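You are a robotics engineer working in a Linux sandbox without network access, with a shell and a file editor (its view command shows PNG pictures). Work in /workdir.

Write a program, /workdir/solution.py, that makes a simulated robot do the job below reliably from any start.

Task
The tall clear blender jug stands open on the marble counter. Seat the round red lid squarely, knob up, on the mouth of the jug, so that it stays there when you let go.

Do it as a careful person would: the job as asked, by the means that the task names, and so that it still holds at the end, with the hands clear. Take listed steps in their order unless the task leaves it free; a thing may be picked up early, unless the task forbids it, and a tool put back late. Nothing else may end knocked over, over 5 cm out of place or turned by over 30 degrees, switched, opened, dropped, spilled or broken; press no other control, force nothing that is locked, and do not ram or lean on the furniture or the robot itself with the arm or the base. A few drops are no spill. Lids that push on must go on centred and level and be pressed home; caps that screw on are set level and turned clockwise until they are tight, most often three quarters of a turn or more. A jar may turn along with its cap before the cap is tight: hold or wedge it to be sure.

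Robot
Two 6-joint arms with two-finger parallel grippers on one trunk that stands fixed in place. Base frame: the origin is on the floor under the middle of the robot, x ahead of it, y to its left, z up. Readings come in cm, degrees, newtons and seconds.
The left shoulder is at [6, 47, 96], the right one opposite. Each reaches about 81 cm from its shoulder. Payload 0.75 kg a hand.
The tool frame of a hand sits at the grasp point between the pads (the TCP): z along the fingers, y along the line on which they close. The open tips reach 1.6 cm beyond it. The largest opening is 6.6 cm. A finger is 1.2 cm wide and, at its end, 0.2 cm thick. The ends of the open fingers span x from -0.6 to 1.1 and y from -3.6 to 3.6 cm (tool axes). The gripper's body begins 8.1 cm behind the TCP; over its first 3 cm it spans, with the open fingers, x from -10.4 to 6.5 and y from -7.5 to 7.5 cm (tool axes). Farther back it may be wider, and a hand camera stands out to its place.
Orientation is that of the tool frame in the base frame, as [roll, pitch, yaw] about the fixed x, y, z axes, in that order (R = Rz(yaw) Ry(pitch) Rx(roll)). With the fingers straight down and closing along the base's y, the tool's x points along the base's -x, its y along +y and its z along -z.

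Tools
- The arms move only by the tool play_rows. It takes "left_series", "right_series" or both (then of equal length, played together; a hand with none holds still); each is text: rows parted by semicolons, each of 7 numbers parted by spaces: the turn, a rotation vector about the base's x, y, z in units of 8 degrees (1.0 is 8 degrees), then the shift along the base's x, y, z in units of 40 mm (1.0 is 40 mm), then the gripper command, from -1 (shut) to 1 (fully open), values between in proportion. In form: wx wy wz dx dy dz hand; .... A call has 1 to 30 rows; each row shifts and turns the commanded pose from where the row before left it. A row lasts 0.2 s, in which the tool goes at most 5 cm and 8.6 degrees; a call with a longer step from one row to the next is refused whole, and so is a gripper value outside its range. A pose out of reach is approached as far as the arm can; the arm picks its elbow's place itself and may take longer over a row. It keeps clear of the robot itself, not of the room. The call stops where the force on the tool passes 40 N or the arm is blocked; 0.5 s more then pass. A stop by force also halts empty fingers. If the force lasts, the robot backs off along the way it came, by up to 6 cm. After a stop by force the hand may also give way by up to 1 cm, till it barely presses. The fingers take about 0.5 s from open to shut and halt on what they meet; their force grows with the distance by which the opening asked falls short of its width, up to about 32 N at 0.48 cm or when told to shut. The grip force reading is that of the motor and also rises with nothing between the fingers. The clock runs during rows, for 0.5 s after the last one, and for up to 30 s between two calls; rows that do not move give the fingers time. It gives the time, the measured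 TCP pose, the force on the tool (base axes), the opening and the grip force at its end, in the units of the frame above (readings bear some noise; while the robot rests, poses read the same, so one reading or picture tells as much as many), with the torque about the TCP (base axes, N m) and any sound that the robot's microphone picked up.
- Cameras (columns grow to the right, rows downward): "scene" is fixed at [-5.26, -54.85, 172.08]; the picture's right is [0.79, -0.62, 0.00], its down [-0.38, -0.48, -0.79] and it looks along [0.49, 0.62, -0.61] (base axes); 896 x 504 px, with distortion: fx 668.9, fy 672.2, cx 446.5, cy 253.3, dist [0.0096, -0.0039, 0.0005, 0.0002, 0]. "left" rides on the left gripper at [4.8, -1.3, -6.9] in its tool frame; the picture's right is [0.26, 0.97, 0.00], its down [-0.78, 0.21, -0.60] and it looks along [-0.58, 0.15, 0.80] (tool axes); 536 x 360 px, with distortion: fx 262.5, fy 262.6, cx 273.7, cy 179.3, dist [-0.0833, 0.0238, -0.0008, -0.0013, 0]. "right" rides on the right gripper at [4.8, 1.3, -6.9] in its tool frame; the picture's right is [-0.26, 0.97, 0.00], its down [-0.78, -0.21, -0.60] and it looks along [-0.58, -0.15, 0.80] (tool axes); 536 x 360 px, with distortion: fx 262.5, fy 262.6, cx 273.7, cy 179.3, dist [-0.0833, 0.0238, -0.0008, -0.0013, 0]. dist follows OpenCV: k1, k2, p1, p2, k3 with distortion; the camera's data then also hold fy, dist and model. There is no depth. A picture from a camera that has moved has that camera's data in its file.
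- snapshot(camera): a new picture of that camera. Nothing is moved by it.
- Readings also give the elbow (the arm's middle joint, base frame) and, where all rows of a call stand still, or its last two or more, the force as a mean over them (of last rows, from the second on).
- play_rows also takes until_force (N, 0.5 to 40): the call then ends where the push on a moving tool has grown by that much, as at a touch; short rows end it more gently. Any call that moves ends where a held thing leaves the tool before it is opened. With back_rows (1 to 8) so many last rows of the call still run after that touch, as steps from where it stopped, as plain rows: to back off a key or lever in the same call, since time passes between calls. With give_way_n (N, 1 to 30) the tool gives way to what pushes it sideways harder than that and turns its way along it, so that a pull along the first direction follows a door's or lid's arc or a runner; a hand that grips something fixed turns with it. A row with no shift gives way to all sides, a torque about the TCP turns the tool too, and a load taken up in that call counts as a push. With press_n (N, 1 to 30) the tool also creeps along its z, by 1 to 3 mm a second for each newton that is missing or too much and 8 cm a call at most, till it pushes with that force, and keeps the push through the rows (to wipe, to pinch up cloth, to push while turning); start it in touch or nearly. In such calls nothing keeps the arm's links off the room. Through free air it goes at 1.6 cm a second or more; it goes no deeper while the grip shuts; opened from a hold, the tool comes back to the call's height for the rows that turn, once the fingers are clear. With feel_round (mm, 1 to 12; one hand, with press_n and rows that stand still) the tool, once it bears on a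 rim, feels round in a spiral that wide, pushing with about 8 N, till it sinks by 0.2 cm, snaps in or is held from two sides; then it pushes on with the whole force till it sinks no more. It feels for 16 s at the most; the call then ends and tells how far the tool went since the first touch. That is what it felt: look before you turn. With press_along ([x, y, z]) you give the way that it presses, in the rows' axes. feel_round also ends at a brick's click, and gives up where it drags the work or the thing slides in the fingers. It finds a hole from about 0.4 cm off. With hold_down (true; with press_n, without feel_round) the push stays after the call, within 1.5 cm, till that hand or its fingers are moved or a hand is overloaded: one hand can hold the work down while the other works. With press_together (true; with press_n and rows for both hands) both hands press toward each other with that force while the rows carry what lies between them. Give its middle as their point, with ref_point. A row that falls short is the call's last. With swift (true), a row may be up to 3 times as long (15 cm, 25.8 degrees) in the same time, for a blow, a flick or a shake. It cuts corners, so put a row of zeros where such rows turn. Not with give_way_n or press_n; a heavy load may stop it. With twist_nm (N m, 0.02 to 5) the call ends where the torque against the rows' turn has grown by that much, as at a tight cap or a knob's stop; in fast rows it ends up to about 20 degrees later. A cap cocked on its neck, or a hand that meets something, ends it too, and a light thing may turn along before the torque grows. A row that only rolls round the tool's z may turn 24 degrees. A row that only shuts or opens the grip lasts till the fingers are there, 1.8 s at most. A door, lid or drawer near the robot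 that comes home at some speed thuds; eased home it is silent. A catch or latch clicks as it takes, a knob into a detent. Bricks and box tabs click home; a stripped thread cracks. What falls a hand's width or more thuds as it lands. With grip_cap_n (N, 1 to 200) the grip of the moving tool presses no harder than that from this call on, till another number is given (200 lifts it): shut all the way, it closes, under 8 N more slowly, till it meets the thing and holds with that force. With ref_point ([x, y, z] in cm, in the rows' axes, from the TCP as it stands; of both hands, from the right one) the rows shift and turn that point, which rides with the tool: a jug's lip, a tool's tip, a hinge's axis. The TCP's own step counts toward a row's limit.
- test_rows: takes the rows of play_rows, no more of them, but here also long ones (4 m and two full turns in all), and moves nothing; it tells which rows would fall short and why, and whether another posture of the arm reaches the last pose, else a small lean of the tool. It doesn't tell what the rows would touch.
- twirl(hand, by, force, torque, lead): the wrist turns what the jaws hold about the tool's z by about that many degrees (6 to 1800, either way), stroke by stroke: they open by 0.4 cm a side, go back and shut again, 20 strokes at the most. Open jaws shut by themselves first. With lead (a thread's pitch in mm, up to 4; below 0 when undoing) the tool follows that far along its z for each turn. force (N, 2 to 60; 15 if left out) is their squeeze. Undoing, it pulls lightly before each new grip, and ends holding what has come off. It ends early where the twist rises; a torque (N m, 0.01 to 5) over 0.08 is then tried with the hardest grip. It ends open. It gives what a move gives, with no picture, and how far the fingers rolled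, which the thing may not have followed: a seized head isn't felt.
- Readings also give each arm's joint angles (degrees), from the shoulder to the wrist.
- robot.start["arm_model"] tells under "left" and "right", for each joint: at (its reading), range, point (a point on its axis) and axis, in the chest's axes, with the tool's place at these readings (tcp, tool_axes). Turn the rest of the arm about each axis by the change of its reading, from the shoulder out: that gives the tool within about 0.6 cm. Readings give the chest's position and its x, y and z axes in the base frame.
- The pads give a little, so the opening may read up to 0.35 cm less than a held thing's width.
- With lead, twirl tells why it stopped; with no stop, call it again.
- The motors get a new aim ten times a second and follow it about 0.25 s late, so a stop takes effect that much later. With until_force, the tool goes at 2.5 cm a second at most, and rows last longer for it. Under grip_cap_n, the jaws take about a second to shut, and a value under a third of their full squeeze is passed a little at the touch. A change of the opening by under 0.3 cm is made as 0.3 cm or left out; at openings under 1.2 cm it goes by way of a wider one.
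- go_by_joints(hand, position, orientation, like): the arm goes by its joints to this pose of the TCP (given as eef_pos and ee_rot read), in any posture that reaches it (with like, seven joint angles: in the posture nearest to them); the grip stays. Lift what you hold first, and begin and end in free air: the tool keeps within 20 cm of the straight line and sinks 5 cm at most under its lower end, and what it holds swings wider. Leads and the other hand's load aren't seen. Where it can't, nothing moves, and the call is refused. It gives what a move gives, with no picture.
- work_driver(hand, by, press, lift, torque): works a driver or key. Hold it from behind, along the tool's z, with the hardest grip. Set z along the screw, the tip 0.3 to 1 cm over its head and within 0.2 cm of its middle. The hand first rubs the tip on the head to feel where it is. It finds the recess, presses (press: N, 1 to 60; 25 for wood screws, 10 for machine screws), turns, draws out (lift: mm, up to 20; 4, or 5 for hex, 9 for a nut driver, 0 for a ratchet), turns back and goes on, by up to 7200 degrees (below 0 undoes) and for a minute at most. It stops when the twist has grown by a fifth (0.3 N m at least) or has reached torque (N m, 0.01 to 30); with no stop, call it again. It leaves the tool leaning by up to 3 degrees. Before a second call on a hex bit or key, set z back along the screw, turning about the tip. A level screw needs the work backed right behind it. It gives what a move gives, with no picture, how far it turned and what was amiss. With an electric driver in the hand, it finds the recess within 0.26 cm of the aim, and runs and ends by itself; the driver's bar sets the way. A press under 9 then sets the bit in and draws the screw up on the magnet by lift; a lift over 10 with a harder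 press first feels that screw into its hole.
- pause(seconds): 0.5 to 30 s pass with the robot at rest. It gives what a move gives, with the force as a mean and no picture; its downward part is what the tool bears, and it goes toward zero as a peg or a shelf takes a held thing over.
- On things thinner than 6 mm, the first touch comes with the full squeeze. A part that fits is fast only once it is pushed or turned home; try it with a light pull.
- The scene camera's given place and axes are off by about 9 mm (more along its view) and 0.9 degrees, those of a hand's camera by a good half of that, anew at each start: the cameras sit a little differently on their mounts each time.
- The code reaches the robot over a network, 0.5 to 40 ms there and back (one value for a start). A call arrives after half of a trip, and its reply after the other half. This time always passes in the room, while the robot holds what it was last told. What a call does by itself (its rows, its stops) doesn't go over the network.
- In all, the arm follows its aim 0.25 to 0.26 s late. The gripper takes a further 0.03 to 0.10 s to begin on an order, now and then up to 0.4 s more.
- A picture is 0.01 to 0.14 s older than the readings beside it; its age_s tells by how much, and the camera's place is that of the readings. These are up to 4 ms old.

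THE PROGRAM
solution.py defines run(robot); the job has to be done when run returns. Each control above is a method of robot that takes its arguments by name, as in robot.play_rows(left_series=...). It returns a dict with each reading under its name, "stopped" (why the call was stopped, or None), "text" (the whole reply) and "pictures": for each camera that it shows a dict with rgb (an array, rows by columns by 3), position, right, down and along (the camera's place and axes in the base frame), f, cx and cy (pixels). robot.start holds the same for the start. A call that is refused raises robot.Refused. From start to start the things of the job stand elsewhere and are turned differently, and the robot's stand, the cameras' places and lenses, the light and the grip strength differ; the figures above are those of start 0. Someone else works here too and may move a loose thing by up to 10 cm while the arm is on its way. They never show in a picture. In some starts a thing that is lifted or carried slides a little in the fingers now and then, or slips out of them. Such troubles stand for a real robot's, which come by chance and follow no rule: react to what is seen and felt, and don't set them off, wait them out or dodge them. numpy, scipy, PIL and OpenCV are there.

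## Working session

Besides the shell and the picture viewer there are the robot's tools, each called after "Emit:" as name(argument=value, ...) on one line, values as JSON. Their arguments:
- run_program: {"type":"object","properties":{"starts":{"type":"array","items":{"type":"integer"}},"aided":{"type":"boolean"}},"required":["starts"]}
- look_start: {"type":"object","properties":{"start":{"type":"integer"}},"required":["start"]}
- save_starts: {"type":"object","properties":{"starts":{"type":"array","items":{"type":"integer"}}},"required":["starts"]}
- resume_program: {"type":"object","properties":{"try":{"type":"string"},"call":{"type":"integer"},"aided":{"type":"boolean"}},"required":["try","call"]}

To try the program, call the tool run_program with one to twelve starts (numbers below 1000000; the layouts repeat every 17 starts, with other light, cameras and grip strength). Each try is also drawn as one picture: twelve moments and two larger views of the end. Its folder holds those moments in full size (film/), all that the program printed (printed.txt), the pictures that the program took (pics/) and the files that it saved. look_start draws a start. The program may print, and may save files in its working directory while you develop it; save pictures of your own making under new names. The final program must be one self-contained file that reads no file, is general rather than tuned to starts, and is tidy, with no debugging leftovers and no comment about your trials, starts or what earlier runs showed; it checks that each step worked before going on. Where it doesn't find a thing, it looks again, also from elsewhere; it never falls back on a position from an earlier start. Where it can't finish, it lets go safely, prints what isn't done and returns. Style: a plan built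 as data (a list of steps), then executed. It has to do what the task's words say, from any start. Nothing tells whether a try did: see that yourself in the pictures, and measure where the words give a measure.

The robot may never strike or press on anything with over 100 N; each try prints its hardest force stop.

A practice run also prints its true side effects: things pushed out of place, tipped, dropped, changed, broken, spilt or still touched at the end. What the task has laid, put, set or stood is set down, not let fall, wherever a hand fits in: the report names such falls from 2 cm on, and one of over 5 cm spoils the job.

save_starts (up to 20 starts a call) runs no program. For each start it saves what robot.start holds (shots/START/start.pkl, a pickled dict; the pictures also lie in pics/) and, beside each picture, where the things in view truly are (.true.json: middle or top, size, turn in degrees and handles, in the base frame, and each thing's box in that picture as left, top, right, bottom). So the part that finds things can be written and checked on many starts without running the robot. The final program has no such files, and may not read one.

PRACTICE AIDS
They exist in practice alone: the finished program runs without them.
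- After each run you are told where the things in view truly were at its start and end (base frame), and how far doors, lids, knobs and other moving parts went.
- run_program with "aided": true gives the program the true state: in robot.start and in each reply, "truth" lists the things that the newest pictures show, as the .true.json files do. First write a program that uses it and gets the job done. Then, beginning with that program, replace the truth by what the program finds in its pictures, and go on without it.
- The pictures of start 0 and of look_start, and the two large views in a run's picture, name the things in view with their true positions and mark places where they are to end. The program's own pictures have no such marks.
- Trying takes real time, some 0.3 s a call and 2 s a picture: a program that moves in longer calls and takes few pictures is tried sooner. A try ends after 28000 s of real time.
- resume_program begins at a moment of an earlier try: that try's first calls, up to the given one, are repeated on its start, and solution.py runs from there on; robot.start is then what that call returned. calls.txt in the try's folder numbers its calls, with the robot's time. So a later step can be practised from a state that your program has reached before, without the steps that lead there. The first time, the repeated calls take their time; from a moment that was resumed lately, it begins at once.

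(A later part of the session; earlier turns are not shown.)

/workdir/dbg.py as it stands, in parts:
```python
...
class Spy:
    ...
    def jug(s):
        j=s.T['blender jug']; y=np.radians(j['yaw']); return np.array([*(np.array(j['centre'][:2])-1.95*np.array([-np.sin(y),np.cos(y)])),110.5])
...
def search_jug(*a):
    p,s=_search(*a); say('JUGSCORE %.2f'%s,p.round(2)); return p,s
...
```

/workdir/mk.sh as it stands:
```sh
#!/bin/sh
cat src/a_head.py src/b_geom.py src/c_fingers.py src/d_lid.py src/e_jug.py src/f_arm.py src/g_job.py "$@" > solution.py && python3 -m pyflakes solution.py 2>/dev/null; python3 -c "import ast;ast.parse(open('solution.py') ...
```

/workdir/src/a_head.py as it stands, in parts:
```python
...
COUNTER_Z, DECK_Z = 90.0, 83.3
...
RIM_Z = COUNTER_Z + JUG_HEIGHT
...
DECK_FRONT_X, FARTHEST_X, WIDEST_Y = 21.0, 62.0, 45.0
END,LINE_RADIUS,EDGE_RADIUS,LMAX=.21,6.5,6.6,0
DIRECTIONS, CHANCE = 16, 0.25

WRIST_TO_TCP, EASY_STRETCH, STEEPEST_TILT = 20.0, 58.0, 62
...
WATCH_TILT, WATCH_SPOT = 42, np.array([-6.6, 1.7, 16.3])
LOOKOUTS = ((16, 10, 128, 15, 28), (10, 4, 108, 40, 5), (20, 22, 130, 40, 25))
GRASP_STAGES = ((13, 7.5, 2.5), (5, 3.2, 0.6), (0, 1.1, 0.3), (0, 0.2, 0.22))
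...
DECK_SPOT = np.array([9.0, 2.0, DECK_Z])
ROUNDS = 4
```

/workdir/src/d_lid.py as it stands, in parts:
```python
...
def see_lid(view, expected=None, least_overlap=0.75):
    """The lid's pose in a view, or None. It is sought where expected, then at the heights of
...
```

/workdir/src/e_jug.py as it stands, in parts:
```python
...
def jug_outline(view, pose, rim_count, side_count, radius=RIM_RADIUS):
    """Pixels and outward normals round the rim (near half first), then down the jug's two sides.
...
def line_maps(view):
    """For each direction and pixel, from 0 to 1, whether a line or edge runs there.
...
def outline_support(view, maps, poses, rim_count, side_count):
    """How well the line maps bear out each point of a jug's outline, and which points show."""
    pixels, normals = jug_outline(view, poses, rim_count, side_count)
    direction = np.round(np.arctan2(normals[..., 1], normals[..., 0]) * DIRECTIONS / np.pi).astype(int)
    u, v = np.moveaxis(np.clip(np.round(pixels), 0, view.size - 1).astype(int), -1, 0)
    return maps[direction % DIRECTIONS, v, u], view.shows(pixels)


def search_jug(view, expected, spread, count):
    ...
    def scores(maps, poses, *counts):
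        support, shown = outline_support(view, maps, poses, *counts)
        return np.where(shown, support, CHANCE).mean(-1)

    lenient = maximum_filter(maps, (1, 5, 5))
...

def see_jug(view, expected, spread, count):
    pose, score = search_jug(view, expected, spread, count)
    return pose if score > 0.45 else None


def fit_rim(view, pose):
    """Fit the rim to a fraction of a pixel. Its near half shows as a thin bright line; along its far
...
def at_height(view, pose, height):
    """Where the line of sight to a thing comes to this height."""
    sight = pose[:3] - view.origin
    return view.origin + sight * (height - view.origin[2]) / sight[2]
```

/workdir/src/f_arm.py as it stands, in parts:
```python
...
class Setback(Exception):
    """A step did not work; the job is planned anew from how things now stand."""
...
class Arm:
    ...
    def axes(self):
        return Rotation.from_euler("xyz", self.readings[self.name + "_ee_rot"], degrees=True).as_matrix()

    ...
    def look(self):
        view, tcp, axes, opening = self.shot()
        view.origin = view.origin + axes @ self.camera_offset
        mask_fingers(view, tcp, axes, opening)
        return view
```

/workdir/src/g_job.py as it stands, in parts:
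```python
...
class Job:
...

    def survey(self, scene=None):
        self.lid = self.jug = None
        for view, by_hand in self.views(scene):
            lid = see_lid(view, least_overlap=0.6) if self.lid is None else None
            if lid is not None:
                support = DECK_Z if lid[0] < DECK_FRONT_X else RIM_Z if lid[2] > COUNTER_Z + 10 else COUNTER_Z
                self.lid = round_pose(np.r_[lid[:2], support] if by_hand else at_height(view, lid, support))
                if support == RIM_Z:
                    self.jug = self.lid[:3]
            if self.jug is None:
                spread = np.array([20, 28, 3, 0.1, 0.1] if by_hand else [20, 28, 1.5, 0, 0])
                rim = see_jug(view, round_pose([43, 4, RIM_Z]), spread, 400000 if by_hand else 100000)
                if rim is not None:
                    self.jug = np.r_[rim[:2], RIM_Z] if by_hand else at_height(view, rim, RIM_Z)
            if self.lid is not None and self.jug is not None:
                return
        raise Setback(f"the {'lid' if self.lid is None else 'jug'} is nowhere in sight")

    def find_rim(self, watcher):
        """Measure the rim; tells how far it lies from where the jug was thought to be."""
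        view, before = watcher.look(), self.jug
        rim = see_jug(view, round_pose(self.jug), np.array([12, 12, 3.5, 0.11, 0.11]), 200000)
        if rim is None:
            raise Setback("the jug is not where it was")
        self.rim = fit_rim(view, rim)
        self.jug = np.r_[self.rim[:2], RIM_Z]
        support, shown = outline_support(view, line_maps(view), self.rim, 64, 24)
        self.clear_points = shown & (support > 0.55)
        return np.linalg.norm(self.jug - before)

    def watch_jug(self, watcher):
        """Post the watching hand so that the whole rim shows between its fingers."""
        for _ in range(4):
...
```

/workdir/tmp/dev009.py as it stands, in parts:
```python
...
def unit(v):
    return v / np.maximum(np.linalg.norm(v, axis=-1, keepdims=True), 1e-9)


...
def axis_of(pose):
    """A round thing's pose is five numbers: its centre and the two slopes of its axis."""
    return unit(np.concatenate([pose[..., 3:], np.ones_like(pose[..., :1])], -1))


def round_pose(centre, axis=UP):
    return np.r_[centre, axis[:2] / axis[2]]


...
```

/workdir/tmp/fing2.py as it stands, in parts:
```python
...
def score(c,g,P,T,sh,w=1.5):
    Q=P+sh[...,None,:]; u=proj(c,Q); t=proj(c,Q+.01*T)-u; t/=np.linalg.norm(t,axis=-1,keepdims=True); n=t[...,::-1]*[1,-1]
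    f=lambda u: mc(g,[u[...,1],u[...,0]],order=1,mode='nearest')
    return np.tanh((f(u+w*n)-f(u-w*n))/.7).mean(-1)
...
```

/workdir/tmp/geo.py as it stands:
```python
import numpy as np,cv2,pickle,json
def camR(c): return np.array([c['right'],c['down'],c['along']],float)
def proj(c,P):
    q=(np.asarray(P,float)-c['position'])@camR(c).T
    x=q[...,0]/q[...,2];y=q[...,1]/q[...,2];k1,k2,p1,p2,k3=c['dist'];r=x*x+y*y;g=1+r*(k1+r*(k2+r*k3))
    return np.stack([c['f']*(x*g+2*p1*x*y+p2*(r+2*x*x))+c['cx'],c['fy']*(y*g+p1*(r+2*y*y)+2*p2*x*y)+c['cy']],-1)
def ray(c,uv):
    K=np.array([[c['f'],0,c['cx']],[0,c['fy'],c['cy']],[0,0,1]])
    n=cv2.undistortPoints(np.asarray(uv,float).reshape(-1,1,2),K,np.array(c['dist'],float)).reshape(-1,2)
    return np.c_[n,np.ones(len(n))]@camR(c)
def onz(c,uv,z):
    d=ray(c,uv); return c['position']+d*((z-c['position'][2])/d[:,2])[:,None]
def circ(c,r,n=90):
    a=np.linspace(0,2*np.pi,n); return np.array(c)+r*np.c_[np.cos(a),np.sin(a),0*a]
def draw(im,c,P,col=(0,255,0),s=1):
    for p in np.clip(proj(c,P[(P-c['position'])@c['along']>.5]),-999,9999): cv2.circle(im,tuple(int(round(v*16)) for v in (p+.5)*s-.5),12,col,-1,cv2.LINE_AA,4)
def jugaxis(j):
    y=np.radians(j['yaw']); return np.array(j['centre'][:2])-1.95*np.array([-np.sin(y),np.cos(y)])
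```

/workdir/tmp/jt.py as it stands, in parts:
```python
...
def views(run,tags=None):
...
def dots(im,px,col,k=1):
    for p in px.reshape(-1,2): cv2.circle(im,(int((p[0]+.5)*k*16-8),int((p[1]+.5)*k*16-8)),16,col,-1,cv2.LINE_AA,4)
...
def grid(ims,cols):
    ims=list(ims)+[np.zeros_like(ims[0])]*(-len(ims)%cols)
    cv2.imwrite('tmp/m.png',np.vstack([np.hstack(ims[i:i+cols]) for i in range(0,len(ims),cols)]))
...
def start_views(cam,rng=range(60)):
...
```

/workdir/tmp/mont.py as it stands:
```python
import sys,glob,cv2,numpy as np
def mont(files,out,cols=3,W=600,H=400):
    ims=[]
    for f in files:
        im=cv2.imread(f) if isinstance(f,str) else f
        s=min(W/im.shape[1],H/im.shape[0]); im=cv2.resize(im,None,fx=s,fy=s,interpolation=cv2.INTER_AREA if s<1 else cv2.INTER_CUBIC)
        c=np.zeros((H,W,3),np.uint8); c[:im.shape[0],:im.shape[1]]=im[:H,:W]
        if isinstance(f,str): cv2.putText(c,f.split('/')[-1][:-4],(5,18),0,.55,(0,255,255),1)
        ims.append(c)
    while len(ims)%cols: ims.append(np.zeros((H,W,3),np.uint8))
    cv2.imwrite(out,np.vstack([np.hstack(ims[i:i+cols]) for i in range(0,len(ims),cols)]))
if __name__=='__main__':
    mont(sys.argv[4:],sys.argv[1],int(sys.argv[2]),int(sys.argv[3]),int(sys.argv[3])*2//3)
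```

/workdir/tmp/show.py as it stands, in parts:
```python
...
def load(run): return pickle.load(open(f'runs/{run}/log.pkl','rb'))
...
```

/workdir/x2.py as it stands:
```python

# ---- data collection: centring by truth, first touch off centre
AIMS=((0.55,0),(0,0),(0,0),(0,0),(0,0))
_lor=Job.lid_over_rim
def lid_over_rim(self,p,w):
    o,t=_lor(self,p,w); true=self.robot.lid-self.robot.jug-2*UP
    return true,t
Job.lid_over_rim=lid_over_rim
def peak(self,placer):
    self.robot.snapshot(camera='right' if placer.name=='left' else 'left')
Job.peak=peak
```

View /workdir/tmp/m.png

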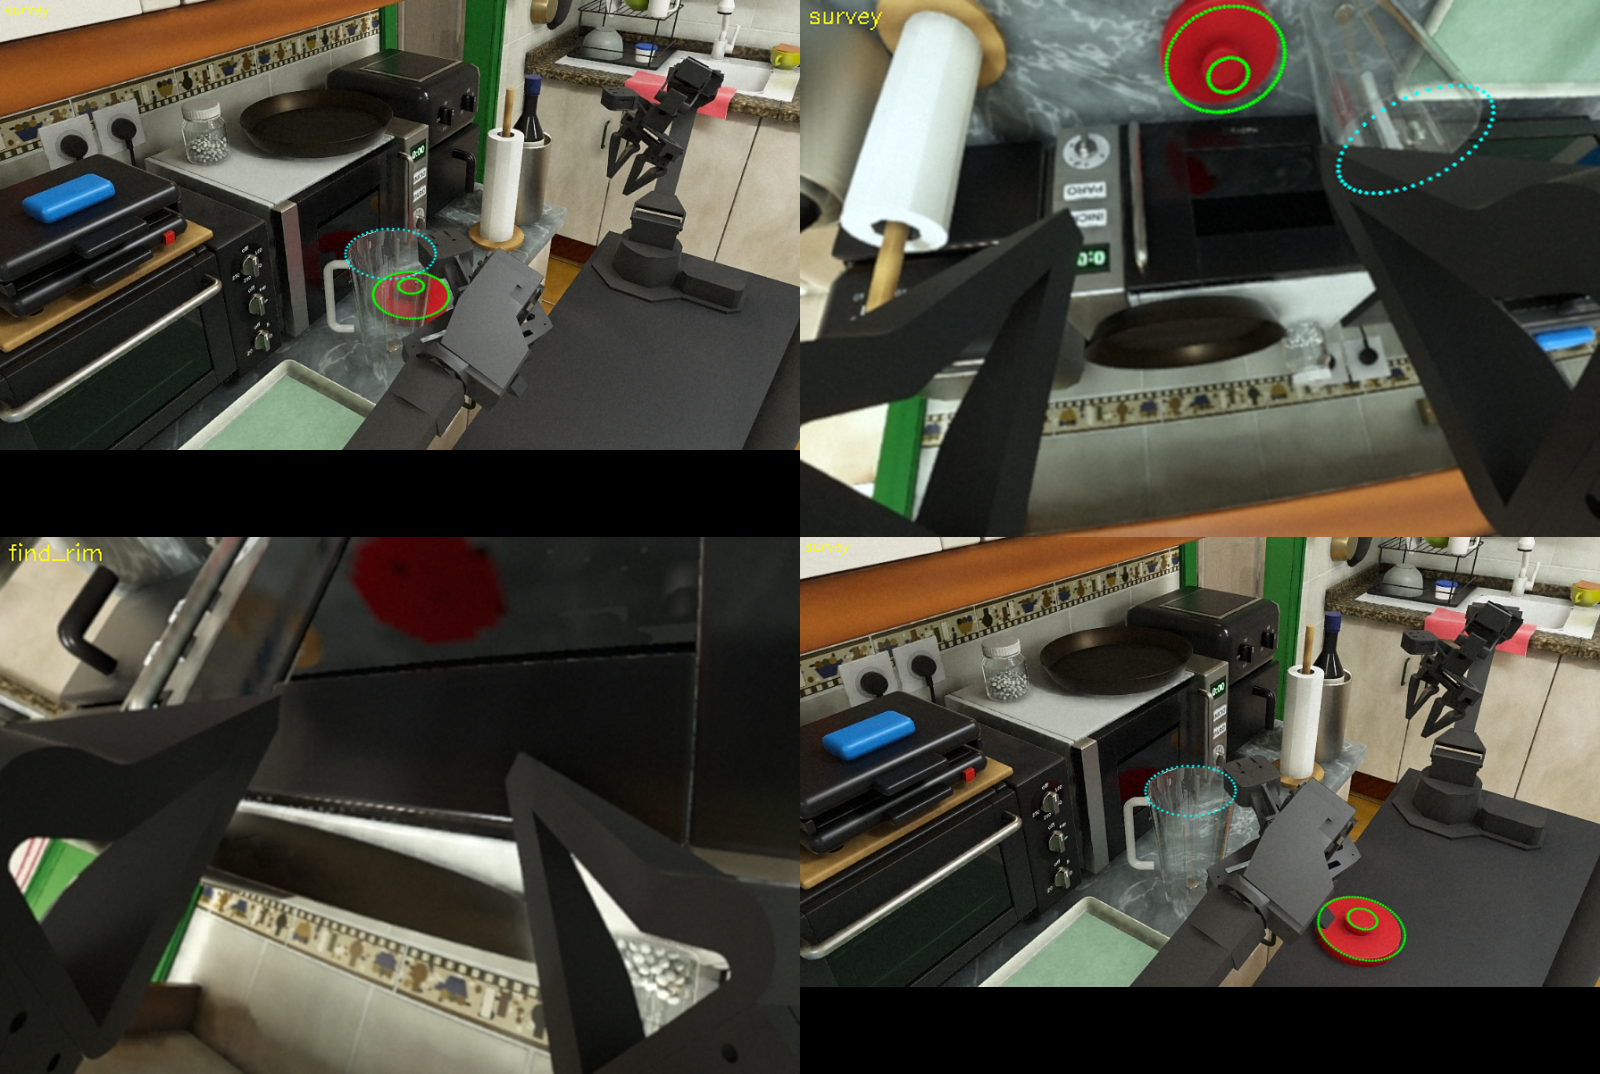

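```bash
cd /workdir && cat > tmp/j7.py <<'E'
exec(open('tmp/jt.py').read())
ims=[]
for a in sys.argv[1:]:
    run,idx=a.split(':'); idx=[int(k) for k in idx.split(',')]
    for v in views(run):
        if v.i not in idx: continue
        p0,s=search_jug(v,v.jug,np.array([4,4,3.5,.11,.11]),40000); p=fit_rim(v,p0)
        found,w,res=v.debug
        print(run,v.i,p0[:3].round(2),p[:3].round(2),np.degrees(p[3:]).round(1),'%.2f'%(s),v.origin.round(2))
        px=jug_outline(v,p,40,10)[0]; lo=px.min(0); hi=px.max(0); m=(lo+hi)/2; h=max(hi-lo)/2+8; size=780; k=size/(2*h)
        M=np.array([[k,0,-(m[0]-h)*k+.5*k-.5],[0,k,-(m[1]-h)*k+.5*k-.5]])
        im=cv2.warpAffine((255*(v.rgb[:,:,::-1]/255)**.7).astype(np.uint8),M,(size,size),flags=cv2.INTER_CUBIC)
        ims.append(im.copy())
        dots(im,found[(w>.3)&(abs(res)<.6)]-(m-h),(0,255,0),k); dots(im,found[(w>.3)&(res>=.6)]-(m-h),(0,0,255),k); dots(im,found[(w>.3)&(res<=-.6)]-(m-h),(255,120,0),k)
        ims.append(im)
grid(ims,2)
E
python3 tmp/j7.py 015_start10:20,33
```

```text
015_start10 20 [ 33.41  11.45 110.  ] [ 33.17  11.39 110.11] [ 0.5 -0.4] 0.57 [ 19.86  -9.47 119.99]
015_start10 33 [ 33.32  11.16 110.05] [ 33.46  11.29 110.04] [ 1.7 -0.9] 0.60 [ 20.07  -9.23 120.04]
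```

View /workdir/tmp/m.png

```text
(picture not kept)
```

```bash
cd /workdir && cat > tmp/c1.py <<'E'
exec(open('tmp/jt.py').read())
for v in start_views('scene',range(20)):
    T=json.load(open(sorted(glob.glob(f'shots/{v.run}/pics/*scene*.true.json'))[0])); T=T if isinstance(T,list) else T['things']
    T={t['name']:t for t in T}
    g=lambda n: np.round(T[n]['centre'],0) if n in T else None
    print(v.run,v.origin.round(0),v.axes[2].round(2),'jug',v.jug[:2].round(0),'lid',g('blender lid')[:2],'roll',g('kitchen roll'),'mw',g('microwave stop key'),'oven',g('mini oven timer'))
E
python3 tmp/c1.py
```

```text
0 [ -5. -55. 172.] [ 0.49  0.62 -0.61] jug [49. 12.] lid [ 51. -15.] roll [ 50. -32. 103.] mw None oven [62. 26. 97.]
1 [ 60. -68. 174.] [-0.3   0.65 -0.69] jug [50.  4.] lid [ 50. -14.] roll [ 50. -37. 103.] mw [ 63. -25. 102.] oven None
2 [ 30. -70. 173.] [ 0.1   0.77 -0.62] jug [47. 14.] lid [47. -8.] roll [ 45. -32. 103.] mw [ 58. -20. 102.] oven [57. 26. 97.]
3 [-17. -46. 168.] [ 0.61  0.55 -0.57] jug [51.  3.] lid [ 50. -14.] roll [ 50. -37. 103.] mw [ 63. -25. 102.] oven None
4 [ -9. -56. 171.] [ 0.56  0.52 -0.64] jug [47.  3.] lid [ 44. -14.] roll [ 45. -32. 103.] mw None oven [57. 26. 97.]
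5 [ 13. -64. 176.] [ 0.26  0.71 -0.65] jug [48.  9.] lid [ 45. -11.] roll [ 45. -32. 103.] mw None oven [57. 26. 97.]
6 [ 37.  52. 189.] [-0.07 -0.65 -0.76] jug [42.  4.] lid [ 39. -20.] roll [ 40. -37. 103.] mw [ 53. -25. 102.] oven None
7 [ 15. -47. 189.] [ 0.26  0.57 -0.78] jug [46.  8.] lid [49. -7.] roll [ 45. -32. 103.] mw [ 58. -20. 102.] oven [57. 26. 97.]
8 [-14.  50. 167.] [ 0.56 -0.62 -0.56] jug [51. 11.] lid [51. -9.] roll [ 50. -27. 103.] mw None oven [62. 31. 97.]
9 [ 40.  58. 185.] [-0.04 -0.65 -0.76] jug [47. 17.] lid [ 46. -10.] roll [ 45. -27. 103.] mw None oven [57. 31. 97.]
10 [ -9.  71. 159.] [ 0.48 -0.71 -0.52] jug [33. 11.] lid [36. -9.] roll [ 35. -32. 103.] mw None oven None
11 [ 25. -71. 171.] [ 0.15  0.76 -0.63] jug [45.  7.] lid [ 49. -16.] roll [ 45. -32. 103.] mw None oven [57. 26. 97.]
12 [ 24.  66. 177.] [ 0.08 -0.76 -0.65] jug [42.  9.] lid [ 42. -17.] roll [ 45. -37. 103.] mw [ 58. -25. 102.] oven None
13 [ 16.  56. 184.] [ 0.2  -0.67 -0.72] jug [44.  7.] lid [ 43. -15.] roll [ 45. -37. 103.] mw [ 58. -25. 102.] oven None
14 [-29.  76. 191.] [ 0.52 -0.57 -0.64] jug [48. 13.] lid [43. -8.] roll [ 45. -27. 103.] mw None oven None
15 [ 19. -50. 189.] [ 0.22  0.58 -0.78] jug [48.  7.] lid [ 48. -10.] roll [ 45. -32. 103.] mw None oven [57. 26. 97.]
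16 [ 26. -60. 183.] [ 0.11  0.67 -0.74] jug [45.  7.] lid [ 44. -11.] roll [ 45. -32. 103.] mw [ 58. -20. 102.] oven [57. 26. 97.]
17 [ 11.  65. 173.] [ 0.27 -0.61 -0.74] jug [49. 12.] lid [ 51. -15.] roll [ 50. -32. 103.] mw None oven [62. 26. 97.]
18 [-29. -64. 199.] [ 0.53  0.49 -0.69] jug [50.  4.] lid [ 50. -14.] roll [ 50. -37. 103.] mw [ 63. -25. 102.] oven None
19 [ 32. -52. 190.] [ 0.06  0.61 -0.79] jug [47. 14.] lid [47. -8.] roll [ 45. -32. 103.] mw [ 58. -20. 102.] oven [57. 26. 97.]
```

```bash
cd /workdir && cat > tmp/j8.py <<'E'
exec(open('tmp/jt.py').read())
def search(view,maps,expected,spread,count,score,excl=None):
    random = np.random.default_rng(0)
    def scores(maps, poses, n, m):
        support, shown = outline_support(view, maps, poses, n, m)
        s=score(np.where(shown, support, CHANCE),n,m)
        el=(unit(view.origin-poses[...,:3])*axis_of(poses)).sum(-1)
        s=s*(el>.2)
        if excl is not None: s=s*(np.linalg.norm(np.cross(unit(poses[...,:3]-view.origin),excl[:3]-view.origin),axis=-1)>4)
        return s
    lenient = maximum_filter(maps, (1, 5, 5))
    poses = expected + random.uniform(-1, 1, (count, 5)) * spread
    rough = np.concatenate([scores(lenient, part, 24, 4) for part in np.array_split(poses, count // 10000)])
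    poses = poses[np.argsort(-rough)[:300]]
    step = np.minimum(spread, [1, 1, 1, 0.06, 0.06])
    for size in (0.6, 0.5, 0.4, 0.3, 0.3, 0.2, 0.2, 0.15, 0.1, 0.1, 0.07, 0.05):
        trials = poses[:, None] + random.normal(size=(len(poses), 24, 5)) * size * step
        trials[:, 0] = poses
        trials=np.clip(trials,expected-spread,expected+spread)
        sc = scores(maps, trials, 64, 10)
        order = np.argsort(-sc.max(1))[:max(len(poses) * 2 // 3, 10)]
        poses = trials[order, sc.argmax(1)[order]]
    return poses[0], sc.max()
def mean(s,n,m): return s.mean(-1)
def geo6(s,n,m):
    q=n//4; e=[0,q,2*q,3*q,n,n+m,n+2*m]
    P=np.stack([s[...,a:b].mean(-1) for a,b in zip(e,e[1:])],-1)
    return np.exp(np.log(P+.05).mean(-1))-.05
def geo8(s,n,m):
    P=np.concatenate([s[...,:n].reshape(*s.shape[:-1],8,-1).mean(-1),s[...,n:].reshape(*s.shape[:-1],2,-1).mean(-1)],-1)
    return np.exp(np.log(P+.05).mean(-1))-.05
V=[]
if sys.argv[1]=='scene':
    V=list(start_views('scene',range(0,60,3)))+[v for v in views('015_start10',('survey',)) if v.cam=='scene']
else:
    for run in ('009_start3','009_start9','013_start20','013_start8','013_start10','015_start10'):
        V+=[v for v in views(run,('jug','find_rim','survey')) if v.cam!='scene' and v.jug is not None]
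for v in V:
    maps=line_maps(v); out=[]
    for f in (mean,geo6,geo8):
        if v.cam=='scene': E,S,N=round_pose([43,4,RIM_Z]),np.array([15,24,1.5,0,0]),60000
        else: E,S,N=round_pose(v.jug[:3]),np.array([13,13,3.5,.11,.11]),150000
        p,s=search(v,maps,E,S,N,f); q,t=search(v,maps,E,S,N,f,p)
        out.append('%.2f/%.2f d%.1f'%(s,t,np.linalg.norm((at_height(v,p,RIM_Z) if v.cam=='scene' else p[:3])-v.jug[:3])))
    print(v.run,v.i,' | '.join(out),flush=True)
E
(python3 tmp/j8.py scene > tmp/o1.txt 2>&1 &) ; python3 tmp/j8.py hand; sleep 20; cat tmp/o1.txt
```

```text
009_start3 2 0.64/0.40 d3.2 | 0.64/0.39 d3.2 | 0.60/0.35 d3.2
009_start3 3 0.47/0.44 d3.8 | 0.47/0.41 d3.8 | 0.41/0.40 d3.6
009_start3 4 0.64/0.42 d3.5 | 0.63/0.41 d3.3 | 0.60/0.38 d3.5
009_start3 5 0.44/0.38 d4.5 | 0.41/0.36 d8.9 | 0.35/0.34 d8.9
009_start3 21 0.61/0.36 d1.3 | 0.60/0.35 d1.3 | 0.59/0.33 d1.3
009_start9 2 0.49/0.45 d9.4 | 0.47/0.40 d9.0 | 0.45/0.41 d9.4
009_start9 3 0.47/0.46 d15.8 | 0.47/0.45 d15.0 | 0.43/0.41 d15.1
009_start9 4 0.63/0.42 d3.0 | 0.63/0.41 d3.2 | 0.60/0.37 d2.3
009_start9 5 0.36/0.33 d13.3 | 0.33/0.31 d13.2 | 0.33/0.30 d10.0
009_start9 20 0.65/0.43 d0.4 | 0.64/0.44 d0.3 | 0.62/0.40 d0.3
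013_start20 3 0.63/0.44 d2.3 | 0.62/0.40 d2.4 | 0.58/0.35 d2.3
013_start20 17 0.65/0.37 d1.0 | 0.61/0.36 d1.0 | 0.62/0.35 d1.0
013_start20 31 0.63/0.37 d0.9 | 0.59/0.35 d0.9 | 0.61/0.34 d1.0
013_start8 16 0.64/0.39 d1.1 | 0.63/0.37 d1.2 | 0.62/0.37 d1.1
013_start8 28 0.64/0.38 d1.0 | 0.63/0.36 d1.1 | 0.62/0.34 d1.1
013_start10 3 0.57/0.40 d0.8 | 0.55/0.40 d2.0 | 0.53/0.37 d0.8
015_start10 6 0.45/0.40 d0.7 | 0.45/0.39 d0.8 | 0.41/0.36 d0.5
015_start10 18 0.31/0.31 d14.1 | 0.29/0.29 d13.7 | 0.30/0.29 d14.3
015_start10 20 0.56/0.42 d0.6 | 0.58/0.42 d0.7 | 0.53/0.39 d0.5
015_start10 33 0.59/0.41 d0.6 | 0.61/0.42 d0.6 | 0.58/0.38 d0.6
0 0 0.62/0.39 d2.6 | 0.61/0.36 d2.6 | 0.60/0.35 d2.6
3 0 0.57/0.36 d2.8 | 0.55/0.35 d2.8 | 0.53/0.34 d2.8
6 0 0.59/0.42 d0.3 | 0.57/0.36 d0.3 | 0.59/0.37 d0.3
9 0 0.48/0.42 d1.5 | 0.47/0.37 d1.3 | 0.47/0.38 d1.5
12 0 0.59/0.45 d1.2 | 0.60/0.40 d1.1 | 0.55/0.41 d1.1
15 0 0.58/0.44 d2.4 | 0.51/0.42 d2.4 | 0.56/0.42 d2.4
18 0 0.61/0.37 d3.1 | 0.60/0.36 d3.1 | 0.59/0.35 d3.1
21 0 0.58/0.47 d0.6 | 0.57/0.42 d0.6 | 0.58/0.46 d0.6
24 0 0.62/0.42 d0.7 | 0.63/0.41 d0.7 | 0.61/0.40 d0.7
27 0 0.52/0.38 d1.1 | 0.50/0.37 d1.2 | 0.49/0.34 d1.0
30 0 0.55/0.40 d2.4 | 0.53/0.40 d2.4 | 0.54/0.34 d2.4
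33 0 0.57/0.42 d1.4 | 0.57/0.43 d1.5 | 0.55/0.39 d1.5
36 0 0.57/0.44 d0.5 | 0.54/0.42 d0.5 | 0.56/0.41 d0.5
39 0 0.65/0.39 d0.9 | 0.64/0.36 d0.9 | 0.64/0.36 d0.9
42 0 0.56/0.40 d3.3 | 0.56/0.39 d3.3 | 0.53/0.39 d3.3
45 0 0.56/0.46 d4.8 | 0.55/0.42 d4.8 | 0.52/0.41 d4.8
48 0 0.58/0.41 d1.8 | 0.53/0.35 d1.9 | 0.55/0.38 d1.8
51 0 0.54/0.39 d2.0 | 0.52/0.39 d1.9 | 0.51/0.37 d1.9
54 0 0.57/0.42 d3.0 | 0.56/0.36 d3.0 | 0.53/0.37 d3.0
57 0 0.55/0.32 d1.8 | 0.54/0.30 d1.8 | 0.51/0.28 d1.8
015_start10 5 0.43/0.40 d0.3 | 0.40/0.39 d19.2 | 0.38/0.34 d19.2
015_start10 19 0.46/0.40 d0.2 | 0.44/0.39 d0.3 | 0.40/0.39 d0.1
```

```bash
cd /workdir && python3 - <<'E'
import re
def sub(f,a,b):
    s=open(f).read(); assert s.count(a)==1,(f,a,s.count(a)); open(f,'w').write(s.replace(a,b))
sub('src/e_jug.py','''        return np.where(shown, support, CHANCE).mean(-1)
''','''        looks_open = (unit(view.origin - poses[..., :3]) * axis_of(poses)).sum(-1) > 0.2
        return np.where(shown, support, CHANCE).mean(-1) * looks_open
''')
sub('src/e_jug.py','''        trials[:, 0] = poses
''','''        trials[:, 0] = poses
        trials = np.clip(trials, expected - spread, expected + spread)
''')
sub('src/e_jug.py','''def see_jug(view, expected, spread, count):
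    pose, score = search_jug(view, expected, spread, count)
    return pose if score > 0.45 else None


''','')
s=open('src/g_job.py').read()
a=s.index('    def survey(self'); b=s.index('        self.rim = fit_rim(view, rim)')
s=s[:a]+'''    def survey(self, scene=None):
        """Find the lid and the jug. A faint sighting of the jug counts only where another agrees."""
        sightings = [] if self.jug is None else [self.jug]
        lid = jug = None
        for view, by_hand in self.views(scene):
            pose = see_lid(view, least_overlap=0.6) if lid is None else None
            if pose is not None:
                support = DECK_Z if pose[0] < DECK_FRONT_X else RIM_Z if pose[2] > COUNTER_Z + 10 else COUNTER_Z
                lid = np.r_[pose[:2], support] if by_hand else at_height(view, pose, support)
                if support == RIM_Z:
                    jug = lid
            if jug is None:
                spread = np.array([16, 24, 3.5, 0.11, 0.11] if by_hand else [18, 26, 1.5, 0, 0])
                rim, score = search_jug(view, round_pose(COUNTER_MIDDLE), spread, 400000 if by_hand else 100000)
                place = np.r_[rim[:2], RIM_Z] if by_hand else at_height(view, rim, RIM_Z)
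                seen_before = any(np.linalg.norm(place - other) < 4.5 for other in sightings)
                if score > (FAINT_JUG if seen_before else CLEAR_JUG):
                    jug = place
                elif score > FAINT_JUG:
                    sightings.append(place)
            if lid is not None and jug is not None:
                self.lid, self.jug = round_pose(lid), jug
                return
        raise Setback(f"the {'lid' if lid is None else 'jug'} is nowhere in sight")

    def find_rim(self, watcher):
        """Measure the rim; tells how far it lies from where the jug was thought to be."""
        view, before = watcher.look(), self.jug
        rim, score = search_jug(view, round_pose(self.jug), np.array([12, 12, 3.5, 0.11, 0.11]), 200000)
        if score < (FAINT_JUG + 0.06 if np.linalg.norm(rim[:3] - before) < 3 else CLEAR_JUG):
            raise Setback("the jug is not where it was")
'''+s[b:]
open('src/g_job.py','w').write(s)
sub('src/a_head.py','DIRECTIONS, CHANCE = 16, 0.25\n','DIRECTIONS, CHANCE, FAINT_JUG, CLEAR_JUG = 16, 0.25, 0.38, 0.5\nCOUNTER_MIDDLE = np.array([41.0, 6.0, RIM_Z])\n')
sub('src/a_head.py','LOOKOUTS = ((16, 10, 128, 15, 28), (10, 4, 108, 40, 5), (20, 22, 130, 40, 25))','LOOKOUTS = ((18, 14, 127, 25, 42), (16, 10, 124, 12, 22), (10, 4, 108, 40, 5))')
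sub('src/a_head.py','ROUNDS = 4','ROUNDS = 6')
E
./mk.sh dbg.py x2.py
```

```text
(no output)
```

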